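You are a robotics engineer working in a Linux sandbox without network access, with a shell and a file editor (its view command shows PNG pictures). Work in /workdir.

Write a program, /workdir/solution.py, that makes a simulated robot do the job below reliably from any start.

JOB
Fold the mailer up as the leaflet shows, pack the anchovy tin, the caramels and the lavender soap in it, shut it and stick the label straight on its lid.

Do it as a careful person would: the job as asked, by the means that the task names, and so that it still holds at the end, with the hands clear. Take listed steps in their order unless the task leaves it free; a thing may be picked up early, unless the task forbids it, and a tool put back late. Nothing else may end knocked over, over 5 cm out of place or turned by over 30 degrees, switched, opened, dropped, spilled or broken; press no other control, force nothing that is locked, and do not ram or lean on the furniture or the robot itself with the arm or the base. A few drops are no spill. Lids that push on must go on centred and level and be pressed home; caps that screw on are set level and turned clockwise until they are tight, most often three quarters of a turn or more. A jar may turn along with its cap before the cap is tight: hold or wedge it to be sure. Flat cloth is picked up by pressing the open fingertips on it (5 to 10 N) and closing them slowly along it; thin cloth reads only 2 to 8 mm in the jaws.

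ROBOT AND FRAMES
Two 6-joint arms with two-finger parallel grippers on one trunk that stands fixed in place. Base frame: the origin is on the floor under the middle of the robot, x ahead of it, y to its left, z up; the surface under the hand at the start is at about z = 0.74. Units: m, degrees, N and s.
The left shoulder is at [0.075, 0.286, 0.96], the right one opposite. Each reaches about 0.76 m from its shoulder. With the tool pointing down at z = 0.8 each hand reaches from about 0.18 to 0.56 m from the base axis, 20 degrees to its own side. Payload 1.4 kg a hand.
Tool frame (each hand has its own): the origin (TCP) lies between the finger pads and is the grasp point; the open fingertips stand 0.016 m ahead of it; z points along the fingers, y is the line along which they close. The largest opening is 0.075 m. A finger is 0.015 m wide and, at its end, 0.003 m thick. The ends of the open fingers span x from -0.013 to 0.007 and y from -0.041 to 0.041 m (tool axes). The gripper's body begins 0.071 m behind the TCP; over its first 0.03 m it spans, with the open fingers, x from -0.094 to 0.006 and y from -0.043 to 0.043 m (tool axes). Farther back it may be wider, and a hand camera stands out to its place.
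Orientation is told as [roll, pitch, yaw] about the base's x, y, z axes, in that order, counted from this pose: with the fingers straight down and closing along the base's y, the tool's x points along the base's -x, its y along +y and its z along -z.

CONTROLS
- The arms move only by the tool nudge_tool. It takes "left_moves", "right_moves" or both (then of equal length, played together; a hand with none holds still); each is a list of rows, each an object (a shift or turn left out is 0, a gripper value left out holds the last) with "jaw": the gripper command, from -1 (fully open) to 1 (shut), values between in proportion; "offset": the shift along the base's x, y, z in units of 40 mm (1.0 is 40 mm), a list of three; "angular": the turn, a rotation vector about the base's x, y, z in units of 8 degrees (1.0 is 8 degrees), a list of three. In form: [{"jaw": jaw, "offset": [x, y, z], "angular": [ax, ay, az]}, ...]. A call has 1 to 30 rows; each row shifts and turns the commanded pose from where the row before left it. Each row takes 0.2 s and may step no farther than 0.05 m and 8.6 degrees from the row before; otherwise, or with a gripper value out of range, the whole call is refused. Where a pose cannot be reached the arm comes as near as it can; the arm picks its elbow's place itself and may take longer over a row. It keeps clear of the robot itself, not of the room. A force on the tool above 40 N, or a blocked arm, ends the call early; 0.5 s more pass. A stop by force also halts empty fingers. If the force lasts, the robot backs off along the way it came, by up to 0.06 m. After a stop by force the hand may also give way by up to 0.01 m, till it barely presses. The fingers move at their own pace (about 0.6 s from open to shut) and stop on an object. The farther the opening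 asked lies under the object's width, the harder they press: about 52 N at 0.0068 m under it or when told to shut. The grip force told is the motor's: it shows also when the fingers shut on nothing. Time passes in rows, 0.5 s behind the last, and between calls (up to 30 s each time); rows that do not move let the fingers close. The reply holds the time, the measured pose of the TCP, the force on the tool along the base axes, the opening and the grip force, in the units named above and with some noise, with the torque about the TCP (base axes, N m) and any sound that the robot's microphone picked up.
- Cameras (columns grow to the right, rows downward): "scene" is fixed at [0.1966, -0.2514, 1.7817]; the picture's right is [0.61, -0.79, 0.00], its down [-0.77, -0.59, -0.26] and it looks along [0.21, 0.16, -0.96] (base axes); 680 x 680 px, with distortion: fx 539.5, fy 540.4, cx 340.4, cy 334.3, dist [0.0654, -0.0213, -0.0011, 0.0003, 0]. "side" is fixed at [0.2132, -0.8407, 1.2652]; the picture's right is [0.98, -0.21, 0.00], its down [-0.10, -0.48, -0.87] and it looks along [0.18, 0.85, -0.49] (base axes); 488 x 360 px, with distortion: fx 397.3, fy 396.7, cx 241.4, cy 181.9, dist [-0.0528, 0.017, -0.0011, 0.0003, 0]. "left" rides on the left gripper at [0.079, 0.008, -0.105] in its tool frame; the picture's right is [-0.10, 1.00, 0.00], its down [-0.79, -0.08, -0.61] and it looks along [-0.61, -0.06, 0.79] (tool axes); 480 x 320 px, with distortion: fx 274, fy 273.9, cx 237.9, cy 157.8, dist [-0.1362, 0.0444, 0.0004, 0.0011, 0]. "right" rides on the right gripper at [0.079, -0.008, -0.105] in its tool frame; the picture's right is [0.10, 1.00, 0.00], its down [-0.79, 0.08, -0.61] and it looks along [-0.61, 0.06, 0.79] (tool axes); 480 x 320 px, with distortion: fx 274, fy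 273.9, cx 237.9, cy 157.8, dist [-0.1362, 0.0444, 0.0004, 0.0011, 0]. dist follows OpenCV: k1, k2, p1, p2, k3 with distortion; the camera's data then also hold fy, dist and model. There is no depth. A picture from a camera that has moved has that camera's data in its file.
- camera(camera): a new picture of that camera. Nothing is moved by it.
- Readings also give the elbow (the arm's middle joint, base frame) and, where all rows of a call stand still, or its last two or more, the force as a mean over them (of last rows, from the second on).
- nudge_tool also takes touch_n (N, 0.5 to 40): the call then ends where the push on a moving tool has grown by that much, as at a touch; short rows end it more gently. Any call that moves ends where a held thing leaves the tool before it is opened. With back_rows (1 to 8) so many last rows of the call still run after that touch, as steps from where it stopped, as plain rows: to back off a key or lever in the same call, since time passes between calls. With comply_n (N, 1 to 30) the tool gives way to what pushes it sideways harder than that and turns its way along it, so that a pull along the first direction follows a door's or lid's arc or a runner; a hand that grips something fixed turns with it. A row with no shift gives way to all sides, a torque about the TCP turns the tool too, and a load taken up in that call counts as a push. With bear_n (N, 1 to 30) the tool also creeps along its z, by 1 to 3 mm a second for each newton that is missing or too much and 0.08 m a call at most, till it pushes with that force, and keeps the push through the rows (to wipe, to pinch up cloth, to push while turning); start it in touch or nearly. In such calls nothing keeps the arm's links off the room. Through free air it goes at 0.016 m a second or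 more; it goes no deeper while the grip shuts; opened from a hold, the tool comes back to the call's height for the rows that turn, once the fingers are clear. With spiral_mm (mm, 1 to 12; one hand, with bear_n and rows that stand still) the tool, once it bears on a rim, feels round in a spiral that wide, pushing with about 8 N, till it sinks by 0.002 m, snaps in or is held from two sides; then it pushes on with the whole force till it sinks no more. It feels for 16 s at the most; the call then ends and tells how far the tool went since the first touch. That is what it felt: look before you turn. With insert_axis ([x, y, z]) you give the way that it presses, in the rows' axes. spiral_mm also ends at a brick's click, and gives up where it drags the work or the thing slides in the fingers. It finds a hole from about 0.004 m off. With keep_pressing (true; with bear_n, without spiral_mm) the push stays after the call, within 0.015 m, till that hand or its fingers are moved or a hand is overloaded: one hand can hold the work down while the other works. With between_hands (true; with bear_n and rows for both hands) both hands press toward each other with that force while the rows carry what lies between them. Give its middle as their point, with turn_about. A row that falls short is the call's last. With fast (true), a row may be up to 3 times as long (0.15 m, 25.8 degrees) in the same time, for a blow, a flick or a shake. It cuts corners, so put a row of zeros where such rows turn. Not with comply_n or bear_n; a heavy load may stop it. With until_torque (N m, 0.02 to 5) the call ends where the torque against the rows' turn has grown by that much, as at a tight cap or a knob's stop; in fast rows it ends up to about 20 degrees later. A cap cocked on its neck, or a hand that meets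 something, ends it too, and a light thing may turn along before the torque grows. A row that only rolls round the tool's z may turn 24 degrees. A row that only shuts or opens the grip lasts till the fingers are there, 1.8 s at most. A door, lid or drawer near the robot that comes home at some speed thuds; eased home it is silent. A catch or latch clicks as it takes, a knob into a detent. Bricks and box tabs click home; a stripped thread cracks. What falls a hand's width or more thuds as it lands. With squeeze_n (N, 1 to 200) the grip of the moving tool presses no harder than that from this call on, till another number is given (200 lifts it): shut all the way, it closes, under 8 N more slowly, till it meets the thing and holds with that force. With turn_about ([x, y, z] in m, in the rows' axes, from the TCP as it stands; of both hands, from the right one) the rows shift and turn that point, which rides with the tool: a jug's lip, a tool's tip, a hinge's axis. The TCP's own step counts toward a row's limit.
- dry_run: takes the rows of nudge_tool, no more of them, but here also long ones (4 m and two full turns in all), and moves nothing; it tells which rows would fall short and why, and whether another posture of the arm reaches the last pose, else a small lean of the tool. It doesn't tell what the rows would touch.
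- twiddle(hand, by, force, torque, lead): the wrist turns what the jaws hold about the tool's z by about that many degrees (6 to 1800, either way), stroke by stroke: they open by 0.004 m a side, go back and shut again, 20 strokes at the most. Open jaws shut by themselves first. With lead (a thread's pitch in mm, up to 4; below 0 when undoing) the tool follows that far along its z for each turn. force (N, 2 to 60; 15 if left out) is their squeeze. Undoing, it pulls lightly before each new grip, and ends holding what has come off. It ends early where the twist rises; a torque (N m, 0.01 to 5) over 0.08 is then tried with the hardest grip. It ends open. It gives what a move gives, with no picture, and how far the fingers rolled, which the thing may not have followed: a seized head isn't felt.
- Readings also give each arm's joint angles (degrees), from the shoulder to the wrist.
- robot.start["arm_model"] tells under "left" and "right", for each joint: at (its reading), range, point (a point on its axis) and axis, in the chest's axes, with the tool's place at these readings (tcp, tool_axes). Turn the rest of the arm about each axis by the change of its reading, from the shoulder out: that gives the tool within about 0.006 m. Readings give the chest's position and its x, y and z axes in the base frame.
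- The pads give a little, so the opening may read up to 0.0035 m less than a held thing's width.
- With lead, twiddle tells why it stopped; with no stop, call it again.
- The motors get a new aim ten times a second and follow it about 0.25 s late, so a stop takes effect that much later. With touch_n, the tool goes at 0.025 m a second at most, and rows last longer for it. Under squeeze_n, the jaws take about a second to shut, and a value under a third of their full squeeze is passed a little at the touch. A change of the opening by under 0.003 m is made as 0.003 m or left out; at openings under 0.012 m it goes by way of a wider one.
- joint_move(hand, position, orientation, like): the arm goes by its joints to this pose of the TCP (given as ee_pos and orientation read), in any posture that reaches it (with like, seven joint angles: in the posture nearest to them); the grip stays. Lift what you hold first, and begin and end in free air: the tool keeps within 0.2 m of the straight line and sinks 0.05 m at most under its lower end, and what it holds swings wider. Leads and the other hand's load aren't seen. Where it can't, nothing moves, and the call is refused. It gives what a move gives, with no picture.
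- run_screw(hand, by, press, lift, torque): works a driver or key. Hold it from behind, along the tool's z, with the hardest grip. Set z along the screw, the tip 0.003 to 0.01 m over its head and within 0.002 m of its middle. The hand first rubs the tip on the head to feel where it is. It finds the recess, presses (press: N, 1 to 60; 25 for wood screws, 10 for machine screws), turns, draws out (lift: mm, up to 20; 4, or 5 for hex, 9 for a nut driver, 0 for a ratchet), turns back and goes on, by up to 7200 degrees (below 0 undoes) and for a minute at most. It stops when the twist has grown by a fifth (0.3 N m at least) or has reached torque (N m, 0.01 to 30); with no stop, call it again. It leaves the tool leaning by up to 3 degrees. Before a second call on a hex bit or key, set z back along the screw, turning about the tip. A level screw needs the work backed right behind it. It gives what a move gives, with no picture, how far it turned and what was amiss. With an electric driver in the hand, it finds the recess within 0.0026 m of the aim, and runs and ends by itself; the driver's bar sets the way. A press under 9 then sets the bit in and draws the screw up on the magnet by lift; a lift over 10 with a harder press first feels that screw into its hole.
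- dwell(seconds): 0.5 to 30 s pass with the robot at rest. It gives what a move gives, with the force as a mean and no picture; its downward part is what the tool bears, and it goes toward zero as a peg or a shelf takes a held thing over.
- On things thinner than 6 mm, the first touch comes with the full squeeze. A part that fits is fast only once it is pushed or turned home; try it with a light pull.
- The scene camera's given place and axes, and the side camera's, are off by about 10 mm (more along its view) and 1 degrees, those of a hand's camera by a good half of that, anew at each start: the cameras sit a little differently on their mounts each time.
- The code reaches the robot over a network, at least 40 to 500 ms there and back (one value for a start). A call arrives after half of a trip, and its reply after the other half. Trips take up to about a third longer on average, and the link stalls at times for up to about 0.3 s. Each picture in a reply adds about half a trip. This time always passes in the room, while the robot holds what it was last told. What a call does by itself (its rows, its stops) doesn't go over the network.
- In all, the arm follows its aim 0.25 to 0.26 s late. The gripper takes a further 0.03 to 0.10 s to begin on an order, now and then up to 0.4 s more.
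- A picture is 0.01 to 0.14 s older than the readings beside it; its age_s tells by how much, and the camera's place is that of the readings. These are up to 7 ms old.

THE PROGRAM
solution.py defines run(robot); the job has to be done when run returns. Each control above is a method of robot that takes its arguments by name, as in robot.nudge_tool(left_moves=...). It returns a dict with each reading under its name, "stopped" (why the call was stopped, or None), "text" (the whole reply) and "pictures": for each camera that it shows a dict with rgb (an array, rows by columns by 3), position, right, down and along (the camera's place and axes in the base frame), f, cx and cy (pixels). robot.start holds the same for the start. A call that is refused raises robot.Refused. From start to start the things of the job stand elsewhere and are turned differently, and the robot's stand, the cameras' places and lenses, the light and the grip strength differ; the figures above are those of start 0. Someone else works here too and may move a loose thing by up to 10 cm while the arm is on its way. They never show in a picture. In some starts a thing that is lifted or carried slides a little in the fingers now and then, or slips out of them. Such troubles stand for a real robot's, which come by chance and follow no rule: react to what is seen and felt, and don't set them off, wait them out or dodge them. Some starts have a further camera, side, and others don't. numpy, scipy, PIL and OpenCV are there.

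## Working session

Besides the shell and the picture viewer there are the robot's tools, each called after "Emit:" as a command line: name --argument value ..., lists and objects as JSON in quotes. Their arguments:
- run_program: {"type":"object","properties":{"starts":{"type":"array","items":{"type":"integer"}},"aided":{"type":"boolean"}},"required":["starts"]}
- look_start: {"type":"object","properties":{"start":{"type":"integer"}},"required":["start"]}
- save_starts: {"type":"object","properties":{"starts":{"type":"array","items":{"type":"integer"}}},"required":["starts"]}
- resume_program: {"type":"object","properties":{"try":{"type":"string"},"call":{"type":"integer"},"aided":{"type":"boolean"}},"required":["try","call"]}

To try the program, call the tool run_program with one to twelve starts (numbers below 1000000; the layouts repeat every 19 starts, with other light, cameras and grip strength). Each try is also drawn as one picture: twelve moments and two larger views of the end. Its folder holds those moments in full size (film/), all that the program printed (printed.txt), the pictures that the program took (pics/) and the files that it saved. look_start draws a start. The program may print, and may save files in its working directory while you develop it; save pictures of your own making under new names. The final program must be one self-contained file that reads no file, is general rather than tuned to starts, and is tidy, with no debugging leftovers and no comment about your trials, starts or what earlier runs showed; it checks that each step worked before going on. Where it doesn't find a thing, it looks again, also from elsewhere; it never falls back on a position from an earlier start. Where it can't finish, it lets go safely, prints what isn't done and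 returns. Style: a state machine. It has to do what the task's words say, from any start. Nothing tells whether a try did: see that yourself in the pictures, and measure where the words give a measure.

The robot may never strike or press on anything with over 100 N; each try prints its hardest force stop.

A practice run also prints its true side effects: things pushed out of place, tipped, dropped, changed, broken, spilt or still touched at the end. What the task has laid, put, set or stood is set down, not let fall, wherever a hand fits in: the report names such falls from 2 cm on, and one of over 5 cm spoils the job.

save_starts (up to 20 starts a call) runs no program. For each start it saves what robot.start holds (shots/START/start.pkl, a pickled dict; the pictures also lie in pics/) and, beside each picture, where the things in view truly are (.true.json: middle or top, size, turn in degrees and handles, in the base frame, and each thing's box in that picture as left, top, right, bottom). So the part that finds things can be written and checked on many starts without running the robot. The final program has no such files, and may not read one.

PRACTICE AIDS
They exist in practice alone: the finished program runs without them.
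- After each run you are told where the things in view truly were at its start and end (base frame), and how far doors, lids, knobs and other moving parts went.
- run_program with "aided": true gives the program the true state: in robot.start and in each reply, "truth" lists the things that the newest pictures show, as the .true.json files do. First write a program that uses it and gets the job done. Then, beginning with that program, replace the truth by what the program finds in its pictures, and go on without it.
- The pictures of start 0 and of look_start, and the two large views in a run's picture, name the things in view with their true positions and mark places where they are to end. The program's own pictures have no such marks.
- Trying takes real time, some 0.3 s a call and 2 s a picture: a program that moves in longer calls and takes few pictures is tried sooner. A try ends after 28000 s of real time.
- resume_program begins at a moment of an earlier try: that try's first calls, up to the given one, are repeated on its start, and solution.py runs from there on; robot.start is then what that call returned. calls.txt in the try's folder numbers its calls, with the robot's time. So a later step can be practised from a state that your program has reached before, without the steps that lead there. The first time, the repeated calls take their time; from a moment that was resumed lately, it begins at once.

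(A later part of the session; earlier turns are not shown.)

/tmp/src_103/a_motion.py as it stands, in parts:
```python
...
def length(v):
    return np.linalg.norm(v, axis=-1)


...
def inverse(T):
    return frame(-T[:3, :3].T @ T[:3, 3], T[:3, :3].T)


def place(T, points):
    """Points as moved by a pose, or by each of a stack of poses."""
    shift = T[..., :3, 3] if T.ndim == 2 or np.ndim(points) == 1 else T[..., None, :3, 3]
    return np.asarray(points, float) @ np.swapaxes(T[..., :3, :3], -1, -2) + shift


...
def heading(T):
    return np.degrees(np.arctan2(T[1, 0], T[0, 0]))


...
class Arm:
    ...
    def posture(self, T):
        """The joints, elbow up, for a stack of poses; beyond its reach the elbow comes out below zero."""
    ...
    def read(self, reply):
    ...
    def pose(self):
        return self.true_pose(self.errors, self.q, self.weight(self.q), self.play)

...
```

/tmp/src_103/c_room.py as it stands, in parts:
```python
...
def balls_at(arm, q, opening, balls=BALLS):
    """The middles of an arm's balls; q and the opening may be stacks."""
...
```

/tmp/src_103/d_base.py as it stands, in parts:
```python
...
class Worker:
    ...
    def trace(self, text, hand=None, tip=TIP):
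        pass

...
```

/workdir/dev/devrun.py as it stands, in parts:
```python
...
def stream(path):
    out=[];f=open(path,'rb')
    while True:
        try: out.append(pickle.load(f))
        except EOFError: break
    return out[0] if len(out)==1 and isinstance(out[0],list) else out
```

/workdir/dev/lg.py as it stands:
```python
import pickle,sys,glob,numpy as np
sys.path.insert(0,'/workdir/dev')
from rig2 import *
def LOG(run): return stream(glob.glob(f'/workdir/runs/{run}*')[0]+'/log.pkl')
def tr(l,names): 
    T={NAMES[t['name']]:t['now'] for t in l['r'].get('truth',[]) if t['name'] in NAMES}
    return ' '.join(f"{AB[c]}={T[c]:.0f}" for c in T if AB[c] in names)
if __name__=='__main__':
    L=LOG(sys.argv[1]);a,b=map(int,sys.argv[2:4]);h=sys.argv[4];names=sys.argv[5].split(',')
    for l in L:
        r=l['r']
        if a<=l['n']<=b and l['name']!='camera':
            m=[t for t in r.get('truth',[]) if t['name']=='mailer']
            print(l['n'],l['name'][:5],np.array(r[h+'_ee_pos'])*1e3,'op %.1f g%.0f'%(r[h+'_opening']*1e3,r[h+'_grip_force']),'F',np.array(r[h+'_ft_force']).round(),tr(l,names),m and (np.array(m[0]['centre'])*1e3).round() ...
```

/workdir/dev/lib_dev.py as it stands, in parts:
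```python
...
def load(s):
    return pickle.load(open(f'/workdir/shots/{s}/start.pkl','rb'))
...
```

```bash
cd /workdir; f(){ awk -v a=$2 -v b=$3 '{if(match($0,/\[[0-9]+\]/)){n=substr($0,RSTART+1,RLENGTH-2)+0}} n>=a&&n<=b' runs/103_start$1/trace.txt | grep -v "locate \|room [lr]" | cut -c1-150; }; grep -n "== stand the front" runs/103_start{39,23,45}/trace.txt; f 39 345 437 | grep -v "SEE [alcf]"; f 39 1740 2000 | grep -v "lags\|SEE\|forked"
```

```text
runs/103_start39/trace.txt:307:  [395] == stand the front wall up ('right', 158)
runs/103_start39/trace.txt:341:  [437] == stand the front wall up ('right', 164)
runs/103_start39/trace.txt:366:  [455] == stand the front wall up ('right', 164)
runs/103_start39/trace.txt:437:  [549] == stand the front wall up ('right', 164)
runs/103_start23/trace.txt:301:  [395] == stand the front wall up ('right', 158)
runs/103_start23/trace.txt:336:  [437] == stand the front wall up ('right', 164)
runs/103_start23/trace.txt:422:  [551] == stand the front wall up ('right', 164)
runs/103_start45/trace.txt:293:  [374] == stand the front wall up ('right', 158)
runs/103_start45/trace.txt:327:  [415] == stand the front wall up ('right', 164)
runs/103_start45/trace.txt:420:  [528] == stand the front wall up ('right', 164)
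  [350] SEE mailer  356 190 y26.8 err -13 2 0.8 B=52(51) LW=4(4) 0.3s
  [350] scan back 52 52 0
  [350] scan lid 1 0 1
  [350] scan left wing 4 4 0
  [350] scan right wing 1 -4 1
  [350] scan left back ear 1 -4 1
  [350] scan right back ear 1 0 0
  [350] SEE mailer  356 190 y26.8 err -13 2 0.8 0.3s
--- snapshot at call 350
  [350] rooms [  19.8 -391.9]
  [350] == stand the back wall up ('left', 156)
  [355] SEE mailer  356 190 y26.7 err -13 2 0.7 0.2s
  [362] SEE mailer  355 190 y26.7 err -14 2 0.7 0.1s
  [363] behind l [150.3 121.3  79.6] miss [1.2 2.  2. ] felt [-0.8  0.8 -0.4]
  [364] swing 59 force 0.5 l [129.4 120.9  97.5] miss [-1.9 -1.8 -0.7] felt [-0.9 -0.8 -0. ]
  [365] swing 67 force 0.6 l [114.1 120.4 103.7] miss [-2.  -1.8 -0.8] felt [-0.6 -1.1 -0.4]
  [366] swing 74 force 0.7 l [ 97.3 119.7 108.6] miss [-1.5 -1.3 -1.5] felt [-0.9 -0.8 -0.2]
  [367] swing 82 force 0.8 l [ 81.3 119.8 110.4] miss [-2.2 -1.6 -1.2] felt [-1.2 -1.2 -0.7]
  [368] swing 89 force 1.0 l [ 63.6 119.3 110.6] miss [-0.8 -1.3 -1.3] felt [-1.2 -1.2 -0.8]
  [369] swing 97 force 1.0 l [ 49.  119.  109.6] miss [-1.3 -1.  -2.2] felt [-0.9 -1.  -0.9]
  [370] swing 104 force 1.2 l [ 36.6 116.7 103.3] miss [-1.7 -1.3 -1.6] felt [-1.3 -1.5 -1.5]
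  [371] swing 111 force 1.3 l [ 27.5 107.6  91.1] miss [-1.8 -1.6 -2.1] felt [-1.  -1.3 -1.3]
  [372] swing 119 force 1.5 l [17.3 96.8 74.9] miss [ 1.3 -1.4  2.2] felt [-0.9 -0.8 -0.7]
  [373] swing 126 force 1.4 l [12.3 84.8 64.4] miss [ 1.  -1.   1.3] felt [-1.  -0.2 -0.5]
  [374] swing 134 force 1.2 l [ 5.7 82.9 55.3] miss [ 0.5 -6.6  3. ] felt [-0.4 -5.9 -3.9]
  [375] swing 141 force 1.0 l [ 4.  82.7 54.1] miss [-7.8 -9.2 -0.7] felt [-0.9 -8.2 -5. ]
  [376] swing 149 force 1.5 l [ 2.7 73.8 51.4] miss [-17.   -3.4  -3.9] felt [-2.8 -1.9 -1.7]
  [377] swing 149 force 2.4 l [ 2.4 73.8 51. ] miss [-16.7  -3.4  -3.6] felt [-3.5 -1.7 -2.4]
  [378] swing 149 force 3.4 l [ 1.6 73.8 50.5] miss [-15.9  -3.4  -3. ] felt [-4.2 -1.3 -2.9]
  [379] swing 156 force 4.2 l [-2.3 69.  44.9] miss [-23.1  -1.8  -4.8] felt [-4.9 -3.3 -6.9]
  [380] swing 156 force 5.0 l [-2.9 69.1 42.8] miss [-22.5  -1.9  -2.7] felt [-5.6 -2.7 -7.2]
  [381] held l [-5.  69.2 39.9] miss [-20.4  -2.    0.2] felt [-5.5 -1.1 -5.4]
  [395] SEE mailer  355 189 y26.6 err -13 2 0.6 B=88(88) L=2 LBE=0(-13) RBE=-14 0.2s
  [395] scan back 88 88 -1
  [395] scan lid 2 4 -0
  [395] scan left wing 4 8 0
  [395] scan right wing 0 0 -1
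  [395] scan left back ear 0 -12 38
  [395] scan right back ear -14 -16 3
  [395] SEE mailer  355 189 y26.6 err -13 2 0.6 LBE=-13(-13) 0.2s
--- snapshot at call 395
  [395] rooms [ 20.3 -28.6]
  [395] == stand the front wall up ('right', 158)
  [400] SEE mailer  355 189 y26.5 err -13 2 0.5 0.1s
  [408] SEE mailer  355 189 y26.5 err -13 2 0.5 0.1s
  [409] swing 46 force 1.0 r [-96.3 -50.3  36.8] miss [-0.9 -4.2 -4.7] felt [ 2.  -0.  -1.6]
  [410] swing 55 force 0.6 r [-94.2 -50.5  37.3] miss [ 4.7 -4.   1.3] felt [ 0.8 -0.9  0.7]
  [411] swing 64 force 1.1 r [-86.6 -51.   43. ] miss [ 5.4 -3.6  0.9] felt [ 1.8 -0.6  0.1]
  [412] swing 74 force 1.6 r [-78.8 -51.7  46.5] miss [ 5.2 -2.8  0.5] felt [ 1.8 -0.8  0.6]
  [413] swing 83 force 2.1 r [-69.9 -53.   48.6] miss [ 3.8 -1.3  0.2] felt [ 2.4 -0.4  0.2]
  [414] swing 93 force 2.5 r [-62.1 -54.6  49.1] miss [3.8 0.4 0.3] felt [ 2.6 -0.2 -0. ]
  [415] swing 102 force 2.9 r [-52.8 -56.2  47.6] miss [2.4 2.3 1.2] felt [ 2.5 -0.1  0. ]
  [416] swing 111 force 3.1 r [-46.  -56.9  45.6] miss [3.1 3.4 1.1] felt [ 2.9  0.3 -1. ]
  [417] swing 121 force 3.3 r [-42.2 -58.   39.7] miss [5.9 5.3 2.8] felt [ 3.8  0.7 -2.1]
  [418] swing 130 force 3.7 r [-38.  -59.8  30.9] miss [7.6 8.4 6.7] felt [ 2.8  0.5 -0.9]
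  [419] swing 139 force 3.8 r [-36.4 -59.5  19.6] miss [11.4 10.  12.9] felt [ 2.2  0.4 -0.1]
  [420] swing 149 force 3.6 r [-34.4 -58.3  12.3] miss [15.3 11.2 15. ] felt [ 2.   0.5 -0.2]
  [421] swing 158 force 3.1 r [-30.  -57.1   7.4] miss [19.  11.8 14.9] felt [ 2.5  0.9 -1.3]
  [422] held r [-28.9 -57.2   7.2] miss [17.9 12.  15.1] felt [ 2.6  1.1 -1.3]
  [437] search mailer 1.05
  [437] SEE mailer  379 202 y33.1 err -13 2 0.1 F=93(42) 2.6s
  [437] scan front 93 40 170
  [437] scan left front ear 1 4 6
  [437] scan right front ear 1 0 -0
  [437] SEE mailer  379 202 y33.1 err -13 2 0.1 F=42(42) 0.3s
--- snapshot at call 437
  [437] rooms [ 22.  -54.9]
  [437] == stand the front wall up ('right', 164)
  [1747] scan lid 2 4 -8
  [1747] scan tuck 59 60 1
--- snapshot at call 1747
  [1747] rooms [22.]
  [1747] == shut the lid (110,)
   [1763] STOPPED stopped in row 4 (right hand): the held thing left the tool; the commanded pose is now the measured one
  [1768] pressed 7 r [-50.   10.2  65.6] miss [-4.5  4.8 -0.1] felt [-0.6  1.4 -7.7]
  [1778] scan lid 91 84 -1
--- snapshot at call 1778
  [1778] rooms [-90.7]
  [1778] station for 1 steps
  [1778] to [375.  70.] -4 in 5
  [1778] hold l 36 of 54 [-6.8 64.1 81.1] room [15.  43.  97.6]
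  [1780] hold r 36 of 54 [ -6.8 -64.1  81.1] room [15.1 43.1 59.4]
  [1804] hold l 36 of 54 [-6.8 64.1 81.1] room [15.  43.  53.4]
  [1807] hold r 36 of 54 [ -6.8 -64.1  81.1] room [15.1 43.1 59.3]
  [1832] hold l 36 of 54 [-6.8 64.1 81.1] room [15. 43. 56.]
  [1835] hold r 36 of 54 [ -6.8 -64.1  81.1] room [15.1 43.1 59.3]
  [1860] hold l 36 of 54 [-6.8 64.1 81.1] room [15.  43.  55.5]
  [1863] hold r 36 of 54 [ -6.8 -64.1  81.1] room [15.1 43.1 59.3]
  [1894] rooms [-18.8]
  [1894] == stick the label on (50, -15)
  [1905] pinched 0.0002 r [  81.8 -156.    85. ] miss [ -1.8   3.3 -12. ] felt [ 0.5 -0.5 -3.3]
  [1910] peeled 0.20930232558139536 r [  81.5 -154.7  161.7] miss [0.5 1.4 3.3] felt [-0.   0.4  0.3]
  !! the right hand has no room at [0.3 0.1 0.9] ['lay_label', 'approach', 'reach', 'travel', 'route']
While working: the right hand has no room at [0.3 0.1 0.9]
--- snapshot at call 1922
  [1922] rooms [-14.4]
  [1922] station for 1 steps
  [1922] to [380.  60.] 0 in 4
  [1922] hold l 36 of 54 [-6.8  4.1 81.1] room [15.  43.  97.6]
  [1948] hold l 36 of 54 [-6.8  4.1 81.1] room [15.  43.  97.6]
  [1975] hold l 36 of 54 [-6.8  4.1 81.1] room [15.  43.  97.6]
  [1999] hold l 36 of 54 [-6.8  4.1 81.1] room [15.  43.  97.6]
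```

```bash
cd /workdir; f(){ awk -v a=$2 -v b=$3 '{if(match($0,/\[[0-9]+\]/)){n=substr($0,RSTART+1,RLENGTH-2)+0}} n>=a&&n<=b' runs/103_start$1/trace.txt | grep -v "locate \|scan\|SEE [alcf]\|lags" | cut -c1-130; }; cd dev; python lg.py 103_start39 399 424 left F | cut -c1-110;cd ..; f 39 455 560 | grep -v "swing 1[0-4]\|swing [5-8]"; echo; f 45 374 530 | grep -v "swing 1[0-4]\|swing [5-8]\|room";
```

```text
401 nudge [339.7 277.2 760.2] op 0.0 g43 F [-9.  1. 32.] F=36 [368. 187. 742.] 
402 nudge [337.6 277.3 756.2] op 0.0 g43 F [-6. -3. 39.] F=36 [368. 187. 742.] 
403 nudge [339.9 278.  759.3] op 0.0 g42 F [-8. -1. 34.] F=36 [368. 187. 742.] 
404 joint [339.9 278.  759.4] op 0.0 g42 F [-7. -2. 34.] F=36 [368. 187. 742.] 
405 nudge [340.  277.8 759.5] op 0.0 g43 F [-7. -0. 34.] F=36 [368. 187. 742.] 
409 nudge [340.1 277.9 759.5] op 0.0 g42 F [-7. -2. 32.] F=47 [368. 187. 742.] 
410 nudge [340.1 277.9 759.6] op 0.0 g43 F [-6. -0. 33.] F=50 [368. 187. 742.] 
411 nudge [340.2 277.9 759.6] op 0.0 g42 F [-6. -1. 31.] F=58 [368. 187. 742.] 
412 nudge [340.7 277.9 759.5] op 0.0 g42 F [-5. -1. 33.] F=65 [369. 188. 742.] 
413 nudge [341.6 278.1 759.8] op 0.0 g42 F [-6. -2. 31.] F=70 [373. 189. 742.] 
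414 nudge [342.5 278.6 760. ] op 0.0 g42 F [-5. -2. 31.] F=73 [377. 191. 742.] 
415 nudge [343.6 278.9 760.3] op 0.0 g42 F [-4. -1. 31.] F=74 [382. 194. 742.] 
416 nudge [344.3 278.7 760.5] op 0.0 g43 F [-5. -1. 31.] F=76 [386. 196. 742.] 
417 nudge [344.6 278.8 760.6] op 0.0 g42 F [-4. -2. 30.] F=75 [388. 197. 742.] 
418 nudge [345.1 279.2 761.1] op 0.0 g42 F [-5. -2. 30.] F=72 [391. 199. 742.] 
419 nudge [345.1 279.2 761.1] op 0.0 g42 F [-5. -1. 31.] F=69 [391. 199. 742.] 
420 nudge [345.1 279.2 761.1] op 0.0 g42 F [-6. -1. 31.] F=69 [391. 199. 742.] 
421 nudge [345.2 279.2 761.1] op 0.0 g42 F [-4. -2. 30.] F=71 [391. 199. 742.] 
422 dwell [345.4 279.3 761.1] op 0.0 g43 F [-5. -1. 30.] F=70 [392. 200. 742.] 
423 nudge [345.5 279.3 761.2] op 0.0 g42 F [-6.  0. 31.] F=44 [392. 200. 742.] 
424 nudge [345.5 279.3 761.2] op 0.0 g42 F [-6.  1. 31.] F=42 [392. 200. 742.] 
  [455] SEE mailer  379 202 y33.1 err -13 2 0.1 0.3s
  [455] SEE mailer  379 202 y33.1 err -13 2 0.1 0.3s
--- snapshot at call 455
  [455] rooms [ 22.  -55.4]
  [455] == stand the front wall up ('right', 164)
  [456] room l 18
  [460] SEE mailer  379 201 y33.1 err -13 1 0.1 0.1s
  [464] room r 8
  [467] SEE mailer  379 202 y33.0 err -13 2 0.0 0.1s
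  [475] swing 98 force 3.8 r [-50.4 -55.2  48.3] miss [-2.9  1.2  0.8] felt [ 2.8 -0.   0.3]
  [481] swing 155 force 3.9 r [-34.1 -55.7   5.9] miss [20.  10.  18.3] felt [ 2.3  0.6 -0.6]
  [482] swing 164 force 3.1 r [-32.6 -55.    2.3] miss [27.3 10.  16. ] felt [ 3.2  1.  -2. ]
  [483] held r [-31.9 -55.3   2.2] miss [26.6 10.3 16.1] felt [ 3.2  1.  -2. ]
  [490] room l 59
  [493] room r 118
  [498] search mailer 1.06
  [498] SEE mailer  398 214 y38.9 err -14 2 -0.1 F=96(43) LFE=-2(-0) RFE=3(0) 2.0s
  [498] SEE mailer  399 214 y38.9 err -13 2 -0.1 F=43(43) LFE=1(-0) RFE=1(0) 0.2s
--- snapshot at call 498
  [498] rooms [   5.4 -305.6]
  [498] station for 3 steps
  [498] to [385. 230.] 12 in 6
  [498] hold l 1 of 54 [ -6.8 147.2  17. ] room [33.4 33.7 34.3]
  [499] room l 33
  [500] hold r 11 of 54 [ -11.6 -145.6   16.3] room [30.  40.6 15.5]
  [501] room r 31
  [505] SEE mailer  399 214 y38.9 err -13 2 -0.1 0.1s
  [511] SEE mailer  393 214 y35.4 err -13 2 0.4 0.1s
  [517] SEE mailer  391 213 y35.0 err -14 1 1.0 0.2s
  [517] hold l 1 of 54 [ -6.8 147.2  17. ] room [34.4 35.  34.3]
  [519] room l 35
  [520] hold r 6 of 54 [ -10.6 -146.6   16.3] room [25.1 27.1 33.1]
  [522] room r 24
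  [526] SEE mailer  391 213 y34.9 err -14 1 0.9 0.2s
  [533] SEE mailer  390 230 y15.2 err -14 2 0.2 B=85(83) L=-0 0.1s
  [537] SEE mailer  387 231 y12.7 err -13 1 0.7 0.1s
  [543] SEE mailer  387 231 y12.6 err -13 2 0.6 0.2s
  [545] room l 51
  [548] room r 114
  [549] rooms [ 18.5 -16.3]
  [549] == stand the front wall up ('right', 164)
  [550] room l 17
  [554] SEE mailer  387 230 y12.5 err -13 1 0.5 0.2s
  [558] room r 8

  [374] SEE mailer  426 152 y11.2 err -5 -6 -0.8 B=86(86) L=2 LBE=-9(-10) RBE=-9 0.3s
  [374] SEE mailer  426 152 y11.2 err -5 -6 -0.8 0.3s
--- snapshot at call 374
  [374] == stand the front wall up ('right', 158)
  [379] SEE mailer  426 152 y11.2 err -5 -5 -0.8 0.3s
  [386] SEE mailer  426 152 y11.2 err -5 -5 -0.8 0.1s
  [392] swing 92 force 2.4 r [-60.8 -51.3  50. ] miss [ 1.9 -2.9 -0.6] felt [ 2.9 -0.2 -0.5]
  [399] swing 158 force 2.8 r [-29.  -57.8   6.2] miss [18.  12.6 16.1] felt [ 2.5  1.  -1. ]
  [400] held r [-27.4 -57.9   6.2] miss [16.4 12.6 16.1] felt [ 2.5  1.1 -1. ]
  [415] search mailer 1.04
  [415] SEE mailer  452 160 y17.9 err -5 -6 -0.1 F=94(44) LFE=-7(-0) RFE=2(0) 1.9s
  [415] SEE mailer  452 160 y17.9 err -5 -6 -0.1 F=45(44) LFE=0(-0) 0.2s
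--- snapshot at call 415
  [415] == stand the front wall up ('right', 164)
  [420] SEE mailer  454 159 y17.5 err -5 -6 -0.5 0.1s
  [428] SEE mailer  455 158 y17.2 err -4 -7 -0.8 0.1s
  [434] swing 94 force 2.4 r [-56.7 -50.1  50.7] miss [-0.  -4.  -1.4] felt [ 2.6 -0.4 -0.5]
  [440] swing 154 force 3.1 r [-30.6 -55.6  10.4] miss [16.   9.7 14.2] felt [ 2.9  1.  -1.7]
  [441] swing 164 force 2.5 r [-24.6 -52.5   4. ] miss [19.2  7.4 14.2] felt [ 2.5  0.7 -1.5]
  [442] held r [-23.8 -52.6   3.9] miss [18.4  7.6 14.3] felt [ 2.5  0.7 -1.4]
  [457] search mailer 1.00
  [457] SEE mailer  483 170 y24.6 err -4 -6 -0.4 F=95(45) 2.0s
  [457] SEE mailer  483 170 y24.6 err -4 -6 -0.4 F=45(45) 0.2s
--- snapshot at call 457
  [457] station for 4 steps
  [457] to [410. 160.] 12 in 6
  [464] SEE mailer  482 170 y24.6 err -5 -6 -0.4 0.2s
  [468] SEE mailer  429 161 y16.9 err -5 -5 -0.1 B=83(82) 0.1s
  [471] SEE mailer  417 160 y13.9 err -4 -5 -1.1 0.1s
  [474] SEE mailer  412 160 y12.4 err -4 -5 -0.6 0.1s
  [480] SEE mailer  410 159 y11.8 err -5 -5 -0.2 RFE=-1(-2) 0.2s
  [486] == stand the back wall up ('left', 162)
  [491] SEE mailer  410 159 y11.8 err -5 -5 -0.2 0.2s
  [498] SEE mailer  411 160 y11.8 err -4 -6 -0.2 0.1s
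  [499] behind l [ 90.6 118.7 104.7] miss [ 0.1 -0.5  3.2] felt [-0.1 -0.2 -0.2]
  [500] swing 90 force 0.5 l [ 58.8 116.8 112.1] miss [ 1.1  1.2 -3. ] felt [-0.5 -0.3 -1.1]
  [501] swing 98 force 0.4 l [ 44.6 117.4 109.7] miss [-0.3  0.6 -3. ] felt [ 0.1 -0.7 -1.7]
  [510] swing 154 force 2.9 l [-6.2 71.8 50.2] miss [-16.3  -3.8  -8. ] felt [-3.2 -2.8 -5.3]
  [511] swing 154 force 4.0 l [-7.3 71.8 48.5] miss [-15.3  -3.9  -6.3] felt [-4.1 -2.4 -5.8]
  [512] swing 154 force 5.0 l [-8.2 71.9 47.5] miss [-14.3  -3.9  -5.4] felt [-4.4 -2.1 -6.1]
  [513] swing 162 force 5.0 l [-10.8  70.2  44.2] miss [-24.2  -5.6 -11.3] felt [-4.3 -4.1 -8.6]
  [514] held l [-12.   69.9  42.1] miss [-22.9  -5.2  -9.3] felt [-4.7 -3.2 -7.5]
  [528] SEE mailer  410 160 y12.0 err -5 -6 -1.0 B=90(89) LBE=-17(-16) RBE=-17 0.3s
  [528] SEE mailer  410 160 y12.0 err -5 -6 -1.0 0.3s
--- snapshot at call 528
  [528] == stand the front wall up ('right', 164)
```

```bash
cd /workdir/dev; cat > fw1.py <<'E'
import sys,glob,re
from lg import *
for d in sorted(sum([glob.glob(f'/workdir/runs/{r}_start*') for r in sys.argv[1:]],[])):
    L={l['n']:l for l in stream(d+'/log.pkl')};T=open(d+'/trace.txt').read().split('\n')
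    for t in T:
        m=re.match(r"\s*\[(\d+)\] == stand the front wall up \('(\w+)",t)
        if not m: continue
        n,h=int(m[1]),OTHER[m[2]];w,tr=pickle.load(open(d+f'/ctx_{n}.pkl','rb'));a=w.hands[h]
        ks=[k for k in range(n+4,n+12) if k in L and L[k]['name']=='nudge_tool' and h+'_moves' in L[k]['kw'] and L[k]['r'][h+'_ee_pos'][2]<0.768]
        if len(ks)<2: continue
        F=[length(np.array(L[k]['r'][h+'_ft_force'])) for k in ks]
        r=L[ks[0]]['r'];a.read(r);b=balls_at(a,a.posture(a.pose[None]),0)[0];z=b[:,2]-RADII-TABLE;z[BALLS[:,3]*(BALLS[:,0]==3)<0]+=0
        body=np.where((BALLS[:,0]<3)|(BALLS[:,3]<-0.04),z,1);i=body.argmin();loc=place(inverse(w.box),b[i])
        k2=next(k for k in range(n+12,n+60) if L[k]['name']=='dwell');f=[t['now'] for t in L[k2]['r'].get('truth',[]) if t['name']=='mailer front wall']
        print(d.split('/')[-1].ljust(12),h[0],'box %.0f %.0f y%.0f'%(*w.box[:2,3]*1e3,heading(w.box)),'F',np.round(F),'tip z %.1f'%((a.tip[2]-TABLE)*1e3),'low %.1f'%(body[i]*1e3),BALLS[i,:4]*[1,1e3,1e3,1e3],'at',(loc[:2]*1e3).round(),'held',np.round(f))
E
python fw1.py 099 103
```

```text
099_start19  l box 384 81 y-1 F [14. 28.] tip z 10.7 low 5.0 [  3.  -78.4  12.  -60. ] at [ -1. 193.] held [147.]
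099_start20  l box 382 229 y15 F [19. 32.] tip z 11.9 low 6.3 [  3.  -78.4  12.  -60. ] at [  4. 193.] held [143.]
099_start20  l box 383 229 y16 F [17. 33.] tip z 12.7 low 6.6 [  3.  -78.4  12.  -60. ] at [  3. 192.] held [147.]
099_start24  l box 374 1 y-1 F [19. 32.] tip z 10.1 low 5.2 [  3.  -78.4  12.  -60. ] at [  2. 192.] held [152.]
099_start25  l box 380 -17 y-1 F [19. 33.] tip z 12.9 low 7.6 [  3.  -78.4  12.  -60. ] at [  6. 191.] held [153.]
099_start27  l box 386 12 y-1 F [20. 32.] tip z 11.9 low 7.0 [  3.  -78.4  12.  -60. ] at [  5. 192.] held [149.]
099_start32  r box 380 -38 y-0 F [18. 32.] tip z 12.2 low 7.1 [  3.  -78.4 -12.  -60. ] at [   5. -192.] held [154.]
099_start33  l box 376 138 y-1 F [17. 31.] tip z 13.5 low 7.2 [  3.  -78.4  12.  -60. ] at [  0. 193.] held [147.]
099_start34  l box 403 19 y0 F [20. 33.] tip z 13.3 low 8.3 [  3.  -78.4  12.  -60. ] at [  0. 193.] held [148.]
099_start36  l box 381 -0 y0 F [20. 33.] tip z 12.7 low 7.1 [  3.  -78.4  12.  -60. ] at [  3. 192.] held [150.]
103_start19  l box 391 78 y-2 F [17. 25. 29.] tip z 10.9 low 4.7 [  3.  -78.4  12.  -60. ] at [ -2. 191.] held [147.]
103_start23  l box 366 161 y22 F [27. 35. 33.] tip z 10.9 low 5.7 [  3.  -78.4  12.  -60. ] at [ -0. 193.] held [70.]
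103_start23  l box 388 172 y28 F [27. 33. 33.] tip z 12.0 low 6.1 [  3.  -78.4  12.  -60. ] at [  8. 191.] held [72.]Traceback (most recent call last):
  File "/workdir/dev/fw1.py", line 8, in <module>
    n,h=int(m[1]),OTHER[m[2]];w,tr=pickle.load(open(d+f'/ctx_{n}.pkl','rb'));a=w.hands[h]
                                               ~~~~^^^^^^^^^^^^^^^^^^^^^^^^
FileNotFoundError: [Errno 2] No such file or directory: '/workdir/runs/103_start23/ctx_551.pkl'
```

```bash
cd /workdir; ls; wc -l src/*.py; cat solution.py | head -30
```

```text
dev
old
pics
runs
shots
solution.py
src
src_v1
start0
   473 src/a_motion.py
    72 src/b_mailer.py
   124 src/c_room.py
   417 src/c_sight.py
   310 src/d_base.py
   445 src/e_fold.py
   190 src/f_pack.py
   203 src/g_lid.py
   295 src/h_plan.py
   160 src/z_job.py
  2689 total
import sys; sys.path.insert(0,'/workdir/dev')
from rig2 import *
def run(robot):
    w,spy=begin(robot); drive(w,'surveying',mishaps=8,tries=5)
```

```bash
cd /workdir; cat src/g_lid.py
```

```text
# ---------------------------------------------------------------- the lid and the label

LID_TOP = 0.0657
SHUT_LID = {"lid": 91.2, "tuck": 88.0, "left wing": 92.0, "right wing": 92.0}
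LABEL_PLACE = frame([0.0, -0.02, LID_TOP])  # as the leaflet shows it from above


def across(tilt, lean=30.0):
    """Axes of the right tool with its jaws across the lid's edge."""
    return aim(0, tilt, 0) @ DOWN @ aim(90, 0, lean)


class Closer(Packer):
    """The moves that shut the mailer and label it."""

    peeled = labelled = False

    def fold_wing(self, hand, fold):
        s, wing, helper = SIDE[hand], hand + " wing", OTHER[hand]
        swings = [(48, -6, -32), (46, -2, -31), (40, 39, -30)]

        def station(a):
            lid = self.angles["lid"] + np.interp(a, [0, 18, 45, 90, 155], [0, 11, 8, 2, -5])
            T = folded({**self.angles, wing: a, "lid": lid})[wing]
            R = sided(hand, *[np.interp(a, [0, 75, 155], k) for k in zip(*swings)])
            return tip_at(place(T, [0.176, s * 0.129, -0.005]), R), T[:3, 2], np.zeros(3)

        self.hold_side(helper, 14, -0.015)
        self.approach(hand, shifted(station(self.angles[wing] - 18)[0], [0, 0.04 * s, 0.01]), 0.12, SHUT)
        self.go(hand, station(self.angles[wing] - 18)[0], step=0.012, rest=1, free=True)
        self.hands.settle(hand)
        force = self.swing(hand, wing, fold, station, 2.0, most=4.5, step=10, gain=100)
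        self.set_crease(hand, wing, station, min(force, 1.5))
        self.leave(hand, -0.012 * station(self.angles[wing])[1], 0.06)
        self.let_go(helper)

    def crease_tuck(self, fold):
        """Pinch the tuck flap and turn it forward about its crease, while the lid is bent back."""
        def pinched(lid, tuck, depth=0.25):
            T = folded({**self.angles, "lid": lid, "tuck": tuck})["tuck"]
            return tip_at(place(T, [depth, 0.0, CARD / 2]), across(self.angles["back"] - 90 + lid + tuck, 34))

        def bend(*stops):
            for last, stop in zip(stops, stops[1:]):
                marks = np.linspace(last, stop, 7)[1:]
                self.angles.update(lid=stop[0], tuck=stop[1])
                self.follow({"right": [pinched(*m[:2]) for m in marks]}, pushes={"right": [m[2] * AHEAD for m in marks]})
                self.trace(f"bent {stop}", "right")

        self.hold_side("left", 14, -0.015)
        self.approach("right", shifted(pinched(self.angles["lid"], self.angles["tuck"], 0.257), -0.1 * LEFT), 0.15, jaws_at(0.04))
        lid, tuck = self.angles["lid"], self.angles["tuck"]
        self.go("right", pinched(lid, tuck), step=0.012, rest=1, free=True)
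        self.hands.settle("right")
        self.hands.grip("right", SHUT, squeeze_n=30)
        self.trace(f"pinched {self.hands['right'].opening}", "right")
        bend((lid, tuck, 0), *[stop for stop in ((-3, 28, 2.2), (-10, 66, 3.0)) if stop[1] > tuck + 10], (-22, fold, 3.4))
        self.hands.call("dwell", seconds=8)
        self.folds["tuck"] = fold
        bend((-22, fold, 3.4), (-8, 78, 1.2), (2, 58, -0.5))
        self.hands.grip("right", jaws_at(0.03), squeeze_n=200)
        self.go("right", pinched(0, 58, 0.305), step=0.015)
        self.let_go("left")

    def shut_lid(self, tuck):
        """Lead the open right fingertips, one on the tuck flap and one behind the lid.

        The flap is bent no farther than it takes to get it in: its spring holds the lid shut.
        """
        # For each stop: the angles of the lid and the flap; how far (mm) from their crease the one tip lies on the
        # flap, and the other down the lid and off it; and the push (N) down the lid and into it.
        stops = [[0, 44, 38, -26, 16, 0, 0], [2, 63, 36, -14, 16, 1.2, 0], [6, 80, 35, -2, 14, 2.8, -0.3], [9, 96, 34, 12, 7, 3.7, -0.5],
                 [12, tuck - 8, 34, 22, 0, 4, -0.3], [30, tuck - 6, 34, 24, 0, 3.6, 2.0], [45, tuck - 5, 34, 26, 0, 2.8, 2.2],
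                 [56, tuck, 34, 27, 0, 2.5, 2.2], [69, tuck, 33, 27, 0, 2, 2.4], [73, 75, 27, 26, 0, 0.5, 3],
                 [81, 25, 22, 25, 0, 0, 3.5], [91, -8, 22, 24, 0, 0, 7]]

        def station(stop):
            panels = folded({**self.angles, "lid": stop[0], "tuck": stop[1]})
            lead = place(panels["tuck"], [0.2368 + stop[2] / 1000, 0.015, 0])
            trail = place(panels["lid"], [0.2368 - stop[3] / 1000, 0.015, -stop[4] / 1000])
            R = across(np.degrees(np.arctan2(trail[2] - lead[2], trail[0] - lead[0])))
            return tip_at((lead + trail) / 2, R), jaws_at(length(lead - trail)), panels["lid"][:3, :3] @ [-stop[5], 0, stop[6]]

        if self.angles["lid"] > 70:
            stops[:-2] = [[60, *stops[-2][1:5], 0, 0]]
        elif self.angles["lid"] > 20:
            stops = [[max(stop[0], self.angles["lid"]), *stop[1:]] for stop in stops]
        first, jaw, _ = station(stops[0])
        self.approach("right", first, 0.205, jaw)
        self.hands.settle("right")
        for last, stop in zip(stops, stops[1:]):
            poses, jaws, pushes = zip(*[station(k) for k in np.linspace(last, stop, 5)[1:]])
            self.angles.update(lid=stop[0], tuck=max(stop[1], 90))
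            self.follow({"right": poses}, {"right": jaws}, {"right": pushes}, squeeze_n=20)
            self.trace(f"forked {stop[:5]} {self.hands['right'].opening}", "right")
        for force in (7, 13, 19):
            self.press("right", -force * UP, 4)
            proud = self.hands["right"].tip[2] - place(self.hands["right"].goal, TIP)[2]
            self.trace(f"pressed {force}", "right")
            if proud < 0.006:
                self.hands.call("dwell", seconds=15)
                self.square |= set(SHUT_LID)
                self.angles.update(SHUT_LID)
                break
        self.let_go("right", 0.05)

    def check_lid(self):
        """The pictures don't tell a shut lid from one that is nearly shut, but they do show one that has sprung open."""
        self.measure(("lid",), 0, 96)
        if self.angles["lid"] < 70:
            self.square -= set(SHUT_LID)
        else:
            self.angles.update(SHUT_LID)

    def at_feeder(self, tilt, lean):
        """Poses before the free end of the label, on the way to it, on it, and as it comes off."""
        return [self.sight.pose("feeder") @ tip_at([x, 0, z], across(tilt + more, lean))
                for x, z, more in ((-0.075, 0.078, 0), (-0.06, 0.076, 0), (-0.032, 0.073, 0), (-0.034, 0.095, 0), (-0.03, 0.125, 0), (-0.03, 0.165, 5))]

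    def label_grip(self):
        """The tilt and the lean with which the right hand has room at the feeder."""
        if not self.peeled:
            router = Router(self.hands, "right", self.solids("feeder", *GOODS), 0.03)
            self.pinch = max(((tilt, lean) for tilt in (50, 45, 56, 40, 35) for lean in (-15, -30, 0, -45, 15)),
                             key=lambda way: min(0.015, router.room(self.at_feeder(*way)).min()))
        return self.pinch

    @property
    def peeling(self):
        """The poses at the feeder that are yet to come."""
        return [] if self.peeled else self.at_feeder(*self.pinch)[:3]

    def peel_label(self, tilt, lean):
        """Pinch the free end of the label and draw it off the feeder."""
        aimed = self.at_feeder(tilt, lean)[0]
        self.travel("right", aimed, 0.11, jaws_at(0.03))
        self.take_views(["right", "scene"])
        seen, poses = self.locate("feeder", 0.001), self.at_feeder(tilt, lean)
        if not seen or length((poses[0] - aimed)[:3, 3]) > 0.012:
            raise Moved("the label feeder has moved")
        self.hands.go("right", *poses[1:3], step=0.006, rest=1, free=True)
        self.hands.settle("right")
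        self.hands.grip("right", SHUT, squeeze_n=20)
        self.trace(f"pinched {self.hands['right'].opening}", "right")
        self.hands.go("right", *poses[3:], step=0.005, rest=1)
        self.take_views()
        left = agreement(self.fit(["feeder"], {})[2], "feeder")[1]
        self.trace(f"peeled {left}", "right")
        self.expect(left < 0.5, "the label has stayed on the feeder")
        self.peeled = True
        self.loads["right"] = place(inverse(tip_at([0, 0, 0], across(90, lean))), [[x, y, 0] for x in (0.03, 0.07) for y in (-0.04, 0.04)])

    def lay_label(self, lean):
        """Set the far edge of the label on the lid, and lower the rest about it."""
        def arc(a):
            return LABEL_PLACE @ tip_at([0.041 - 0.073 * np.cos(np.radians(a)), 0, 0.073 * np.sin(np.radians(a))], across(55, lean))

        self.approach("right", shifted(arc(42), 0.025 * UP), 0.16)
        self.go("right", shifted(arc(42), 0.008 * UP), step=0.008, rest=1, free=True)
        self.hands.settle("right")
        self.follow({"right": [arc(a) for a in np.linspace(42, 22, 8)]}, rest=1)
        self.follow({"right": [arc(a) for a in np.linspace(22, 3, 8)]}, pushes={"right": -1.5 * UP}, rest=1)
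        self.loads.pop("right", None)
        self.go("right", shifted(arc(3), [0.004, 0, 0.006]), step=0.002, jaw=jaws_at(0.014), squeeze_n=200, rest=2)
        self.go("right", shifted(arc(3), [-0.012, 0, 0.008]), step=0.002, rest=2)
        self.go("right", shifted(arc(3), [-0.035, 0, 0.012]), step=0.003, rest=2)
        self.go("right", LABEL_PLACE @ tip_at([-0.06, 0, 0.06], across(35, max(lean, -20))), rest=1, free=True)

    def dab_label(self, where=LABEL_PLACE):
        """Press the label on all over with the open fingertips, from its far edge to its near one."""
        def at(x, z):
            return where @ tip_at([x, 0, z], aim(0, 12, 0), SPINE)

        self.approach("right", at(0.036, 0.03), 0.11, jaws_at(0.022))
        for opening in (0.022, 0.066):
            self.go("right", at(0.036, 0.012), jaw=jaws_at(opening), rest=2)
            for x in np.linspace(0.039, -0.041, 8):
                self.follow({"right": [at(x, z) for z in (0.008, 0.003, 0, 0, 0, 0, 0.002, 0.008)]},
                            pushes={"right": [-force * UP for force in (0, 0, 3, 8, 8, 8, 0, 0)]})
        self.go("right", at(-0.041, 0.055))

    def find_label(self):
        """The local pose of the label, if it lies on the lid."""
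        self.look(0.006)
        self.sight.suppose("label", self.box @ shifted(LABEL_PLACE, 0.001 * UP))
        where = inverse(self.box) @ self.sight.pose("label") if self.locate("label", 0.004) else None
        del self.sight.heights["label"]
        return where if where is not None and length(where[:2, 3]) < 0.06 else None

    def stick_label(self, tilt, lean):
        self.stand_aside("left")
        if not self.peeled:
            self.peel_label(tilt, lean)
        where = None if "right" in self.loads else self.find_label()
        if where is None:
            self.lay_label(lean)
            where = self.find_label()
        self.dab_label(LABEL_PLACE if where is None else frame([*where[:2, 3], LID_TOP], rz(wrap(heading(where), 90))))
        self.park("right")
        self.expect(self.find_label() is not None, "the label isn't on the lid")
        self.labelled = True
```

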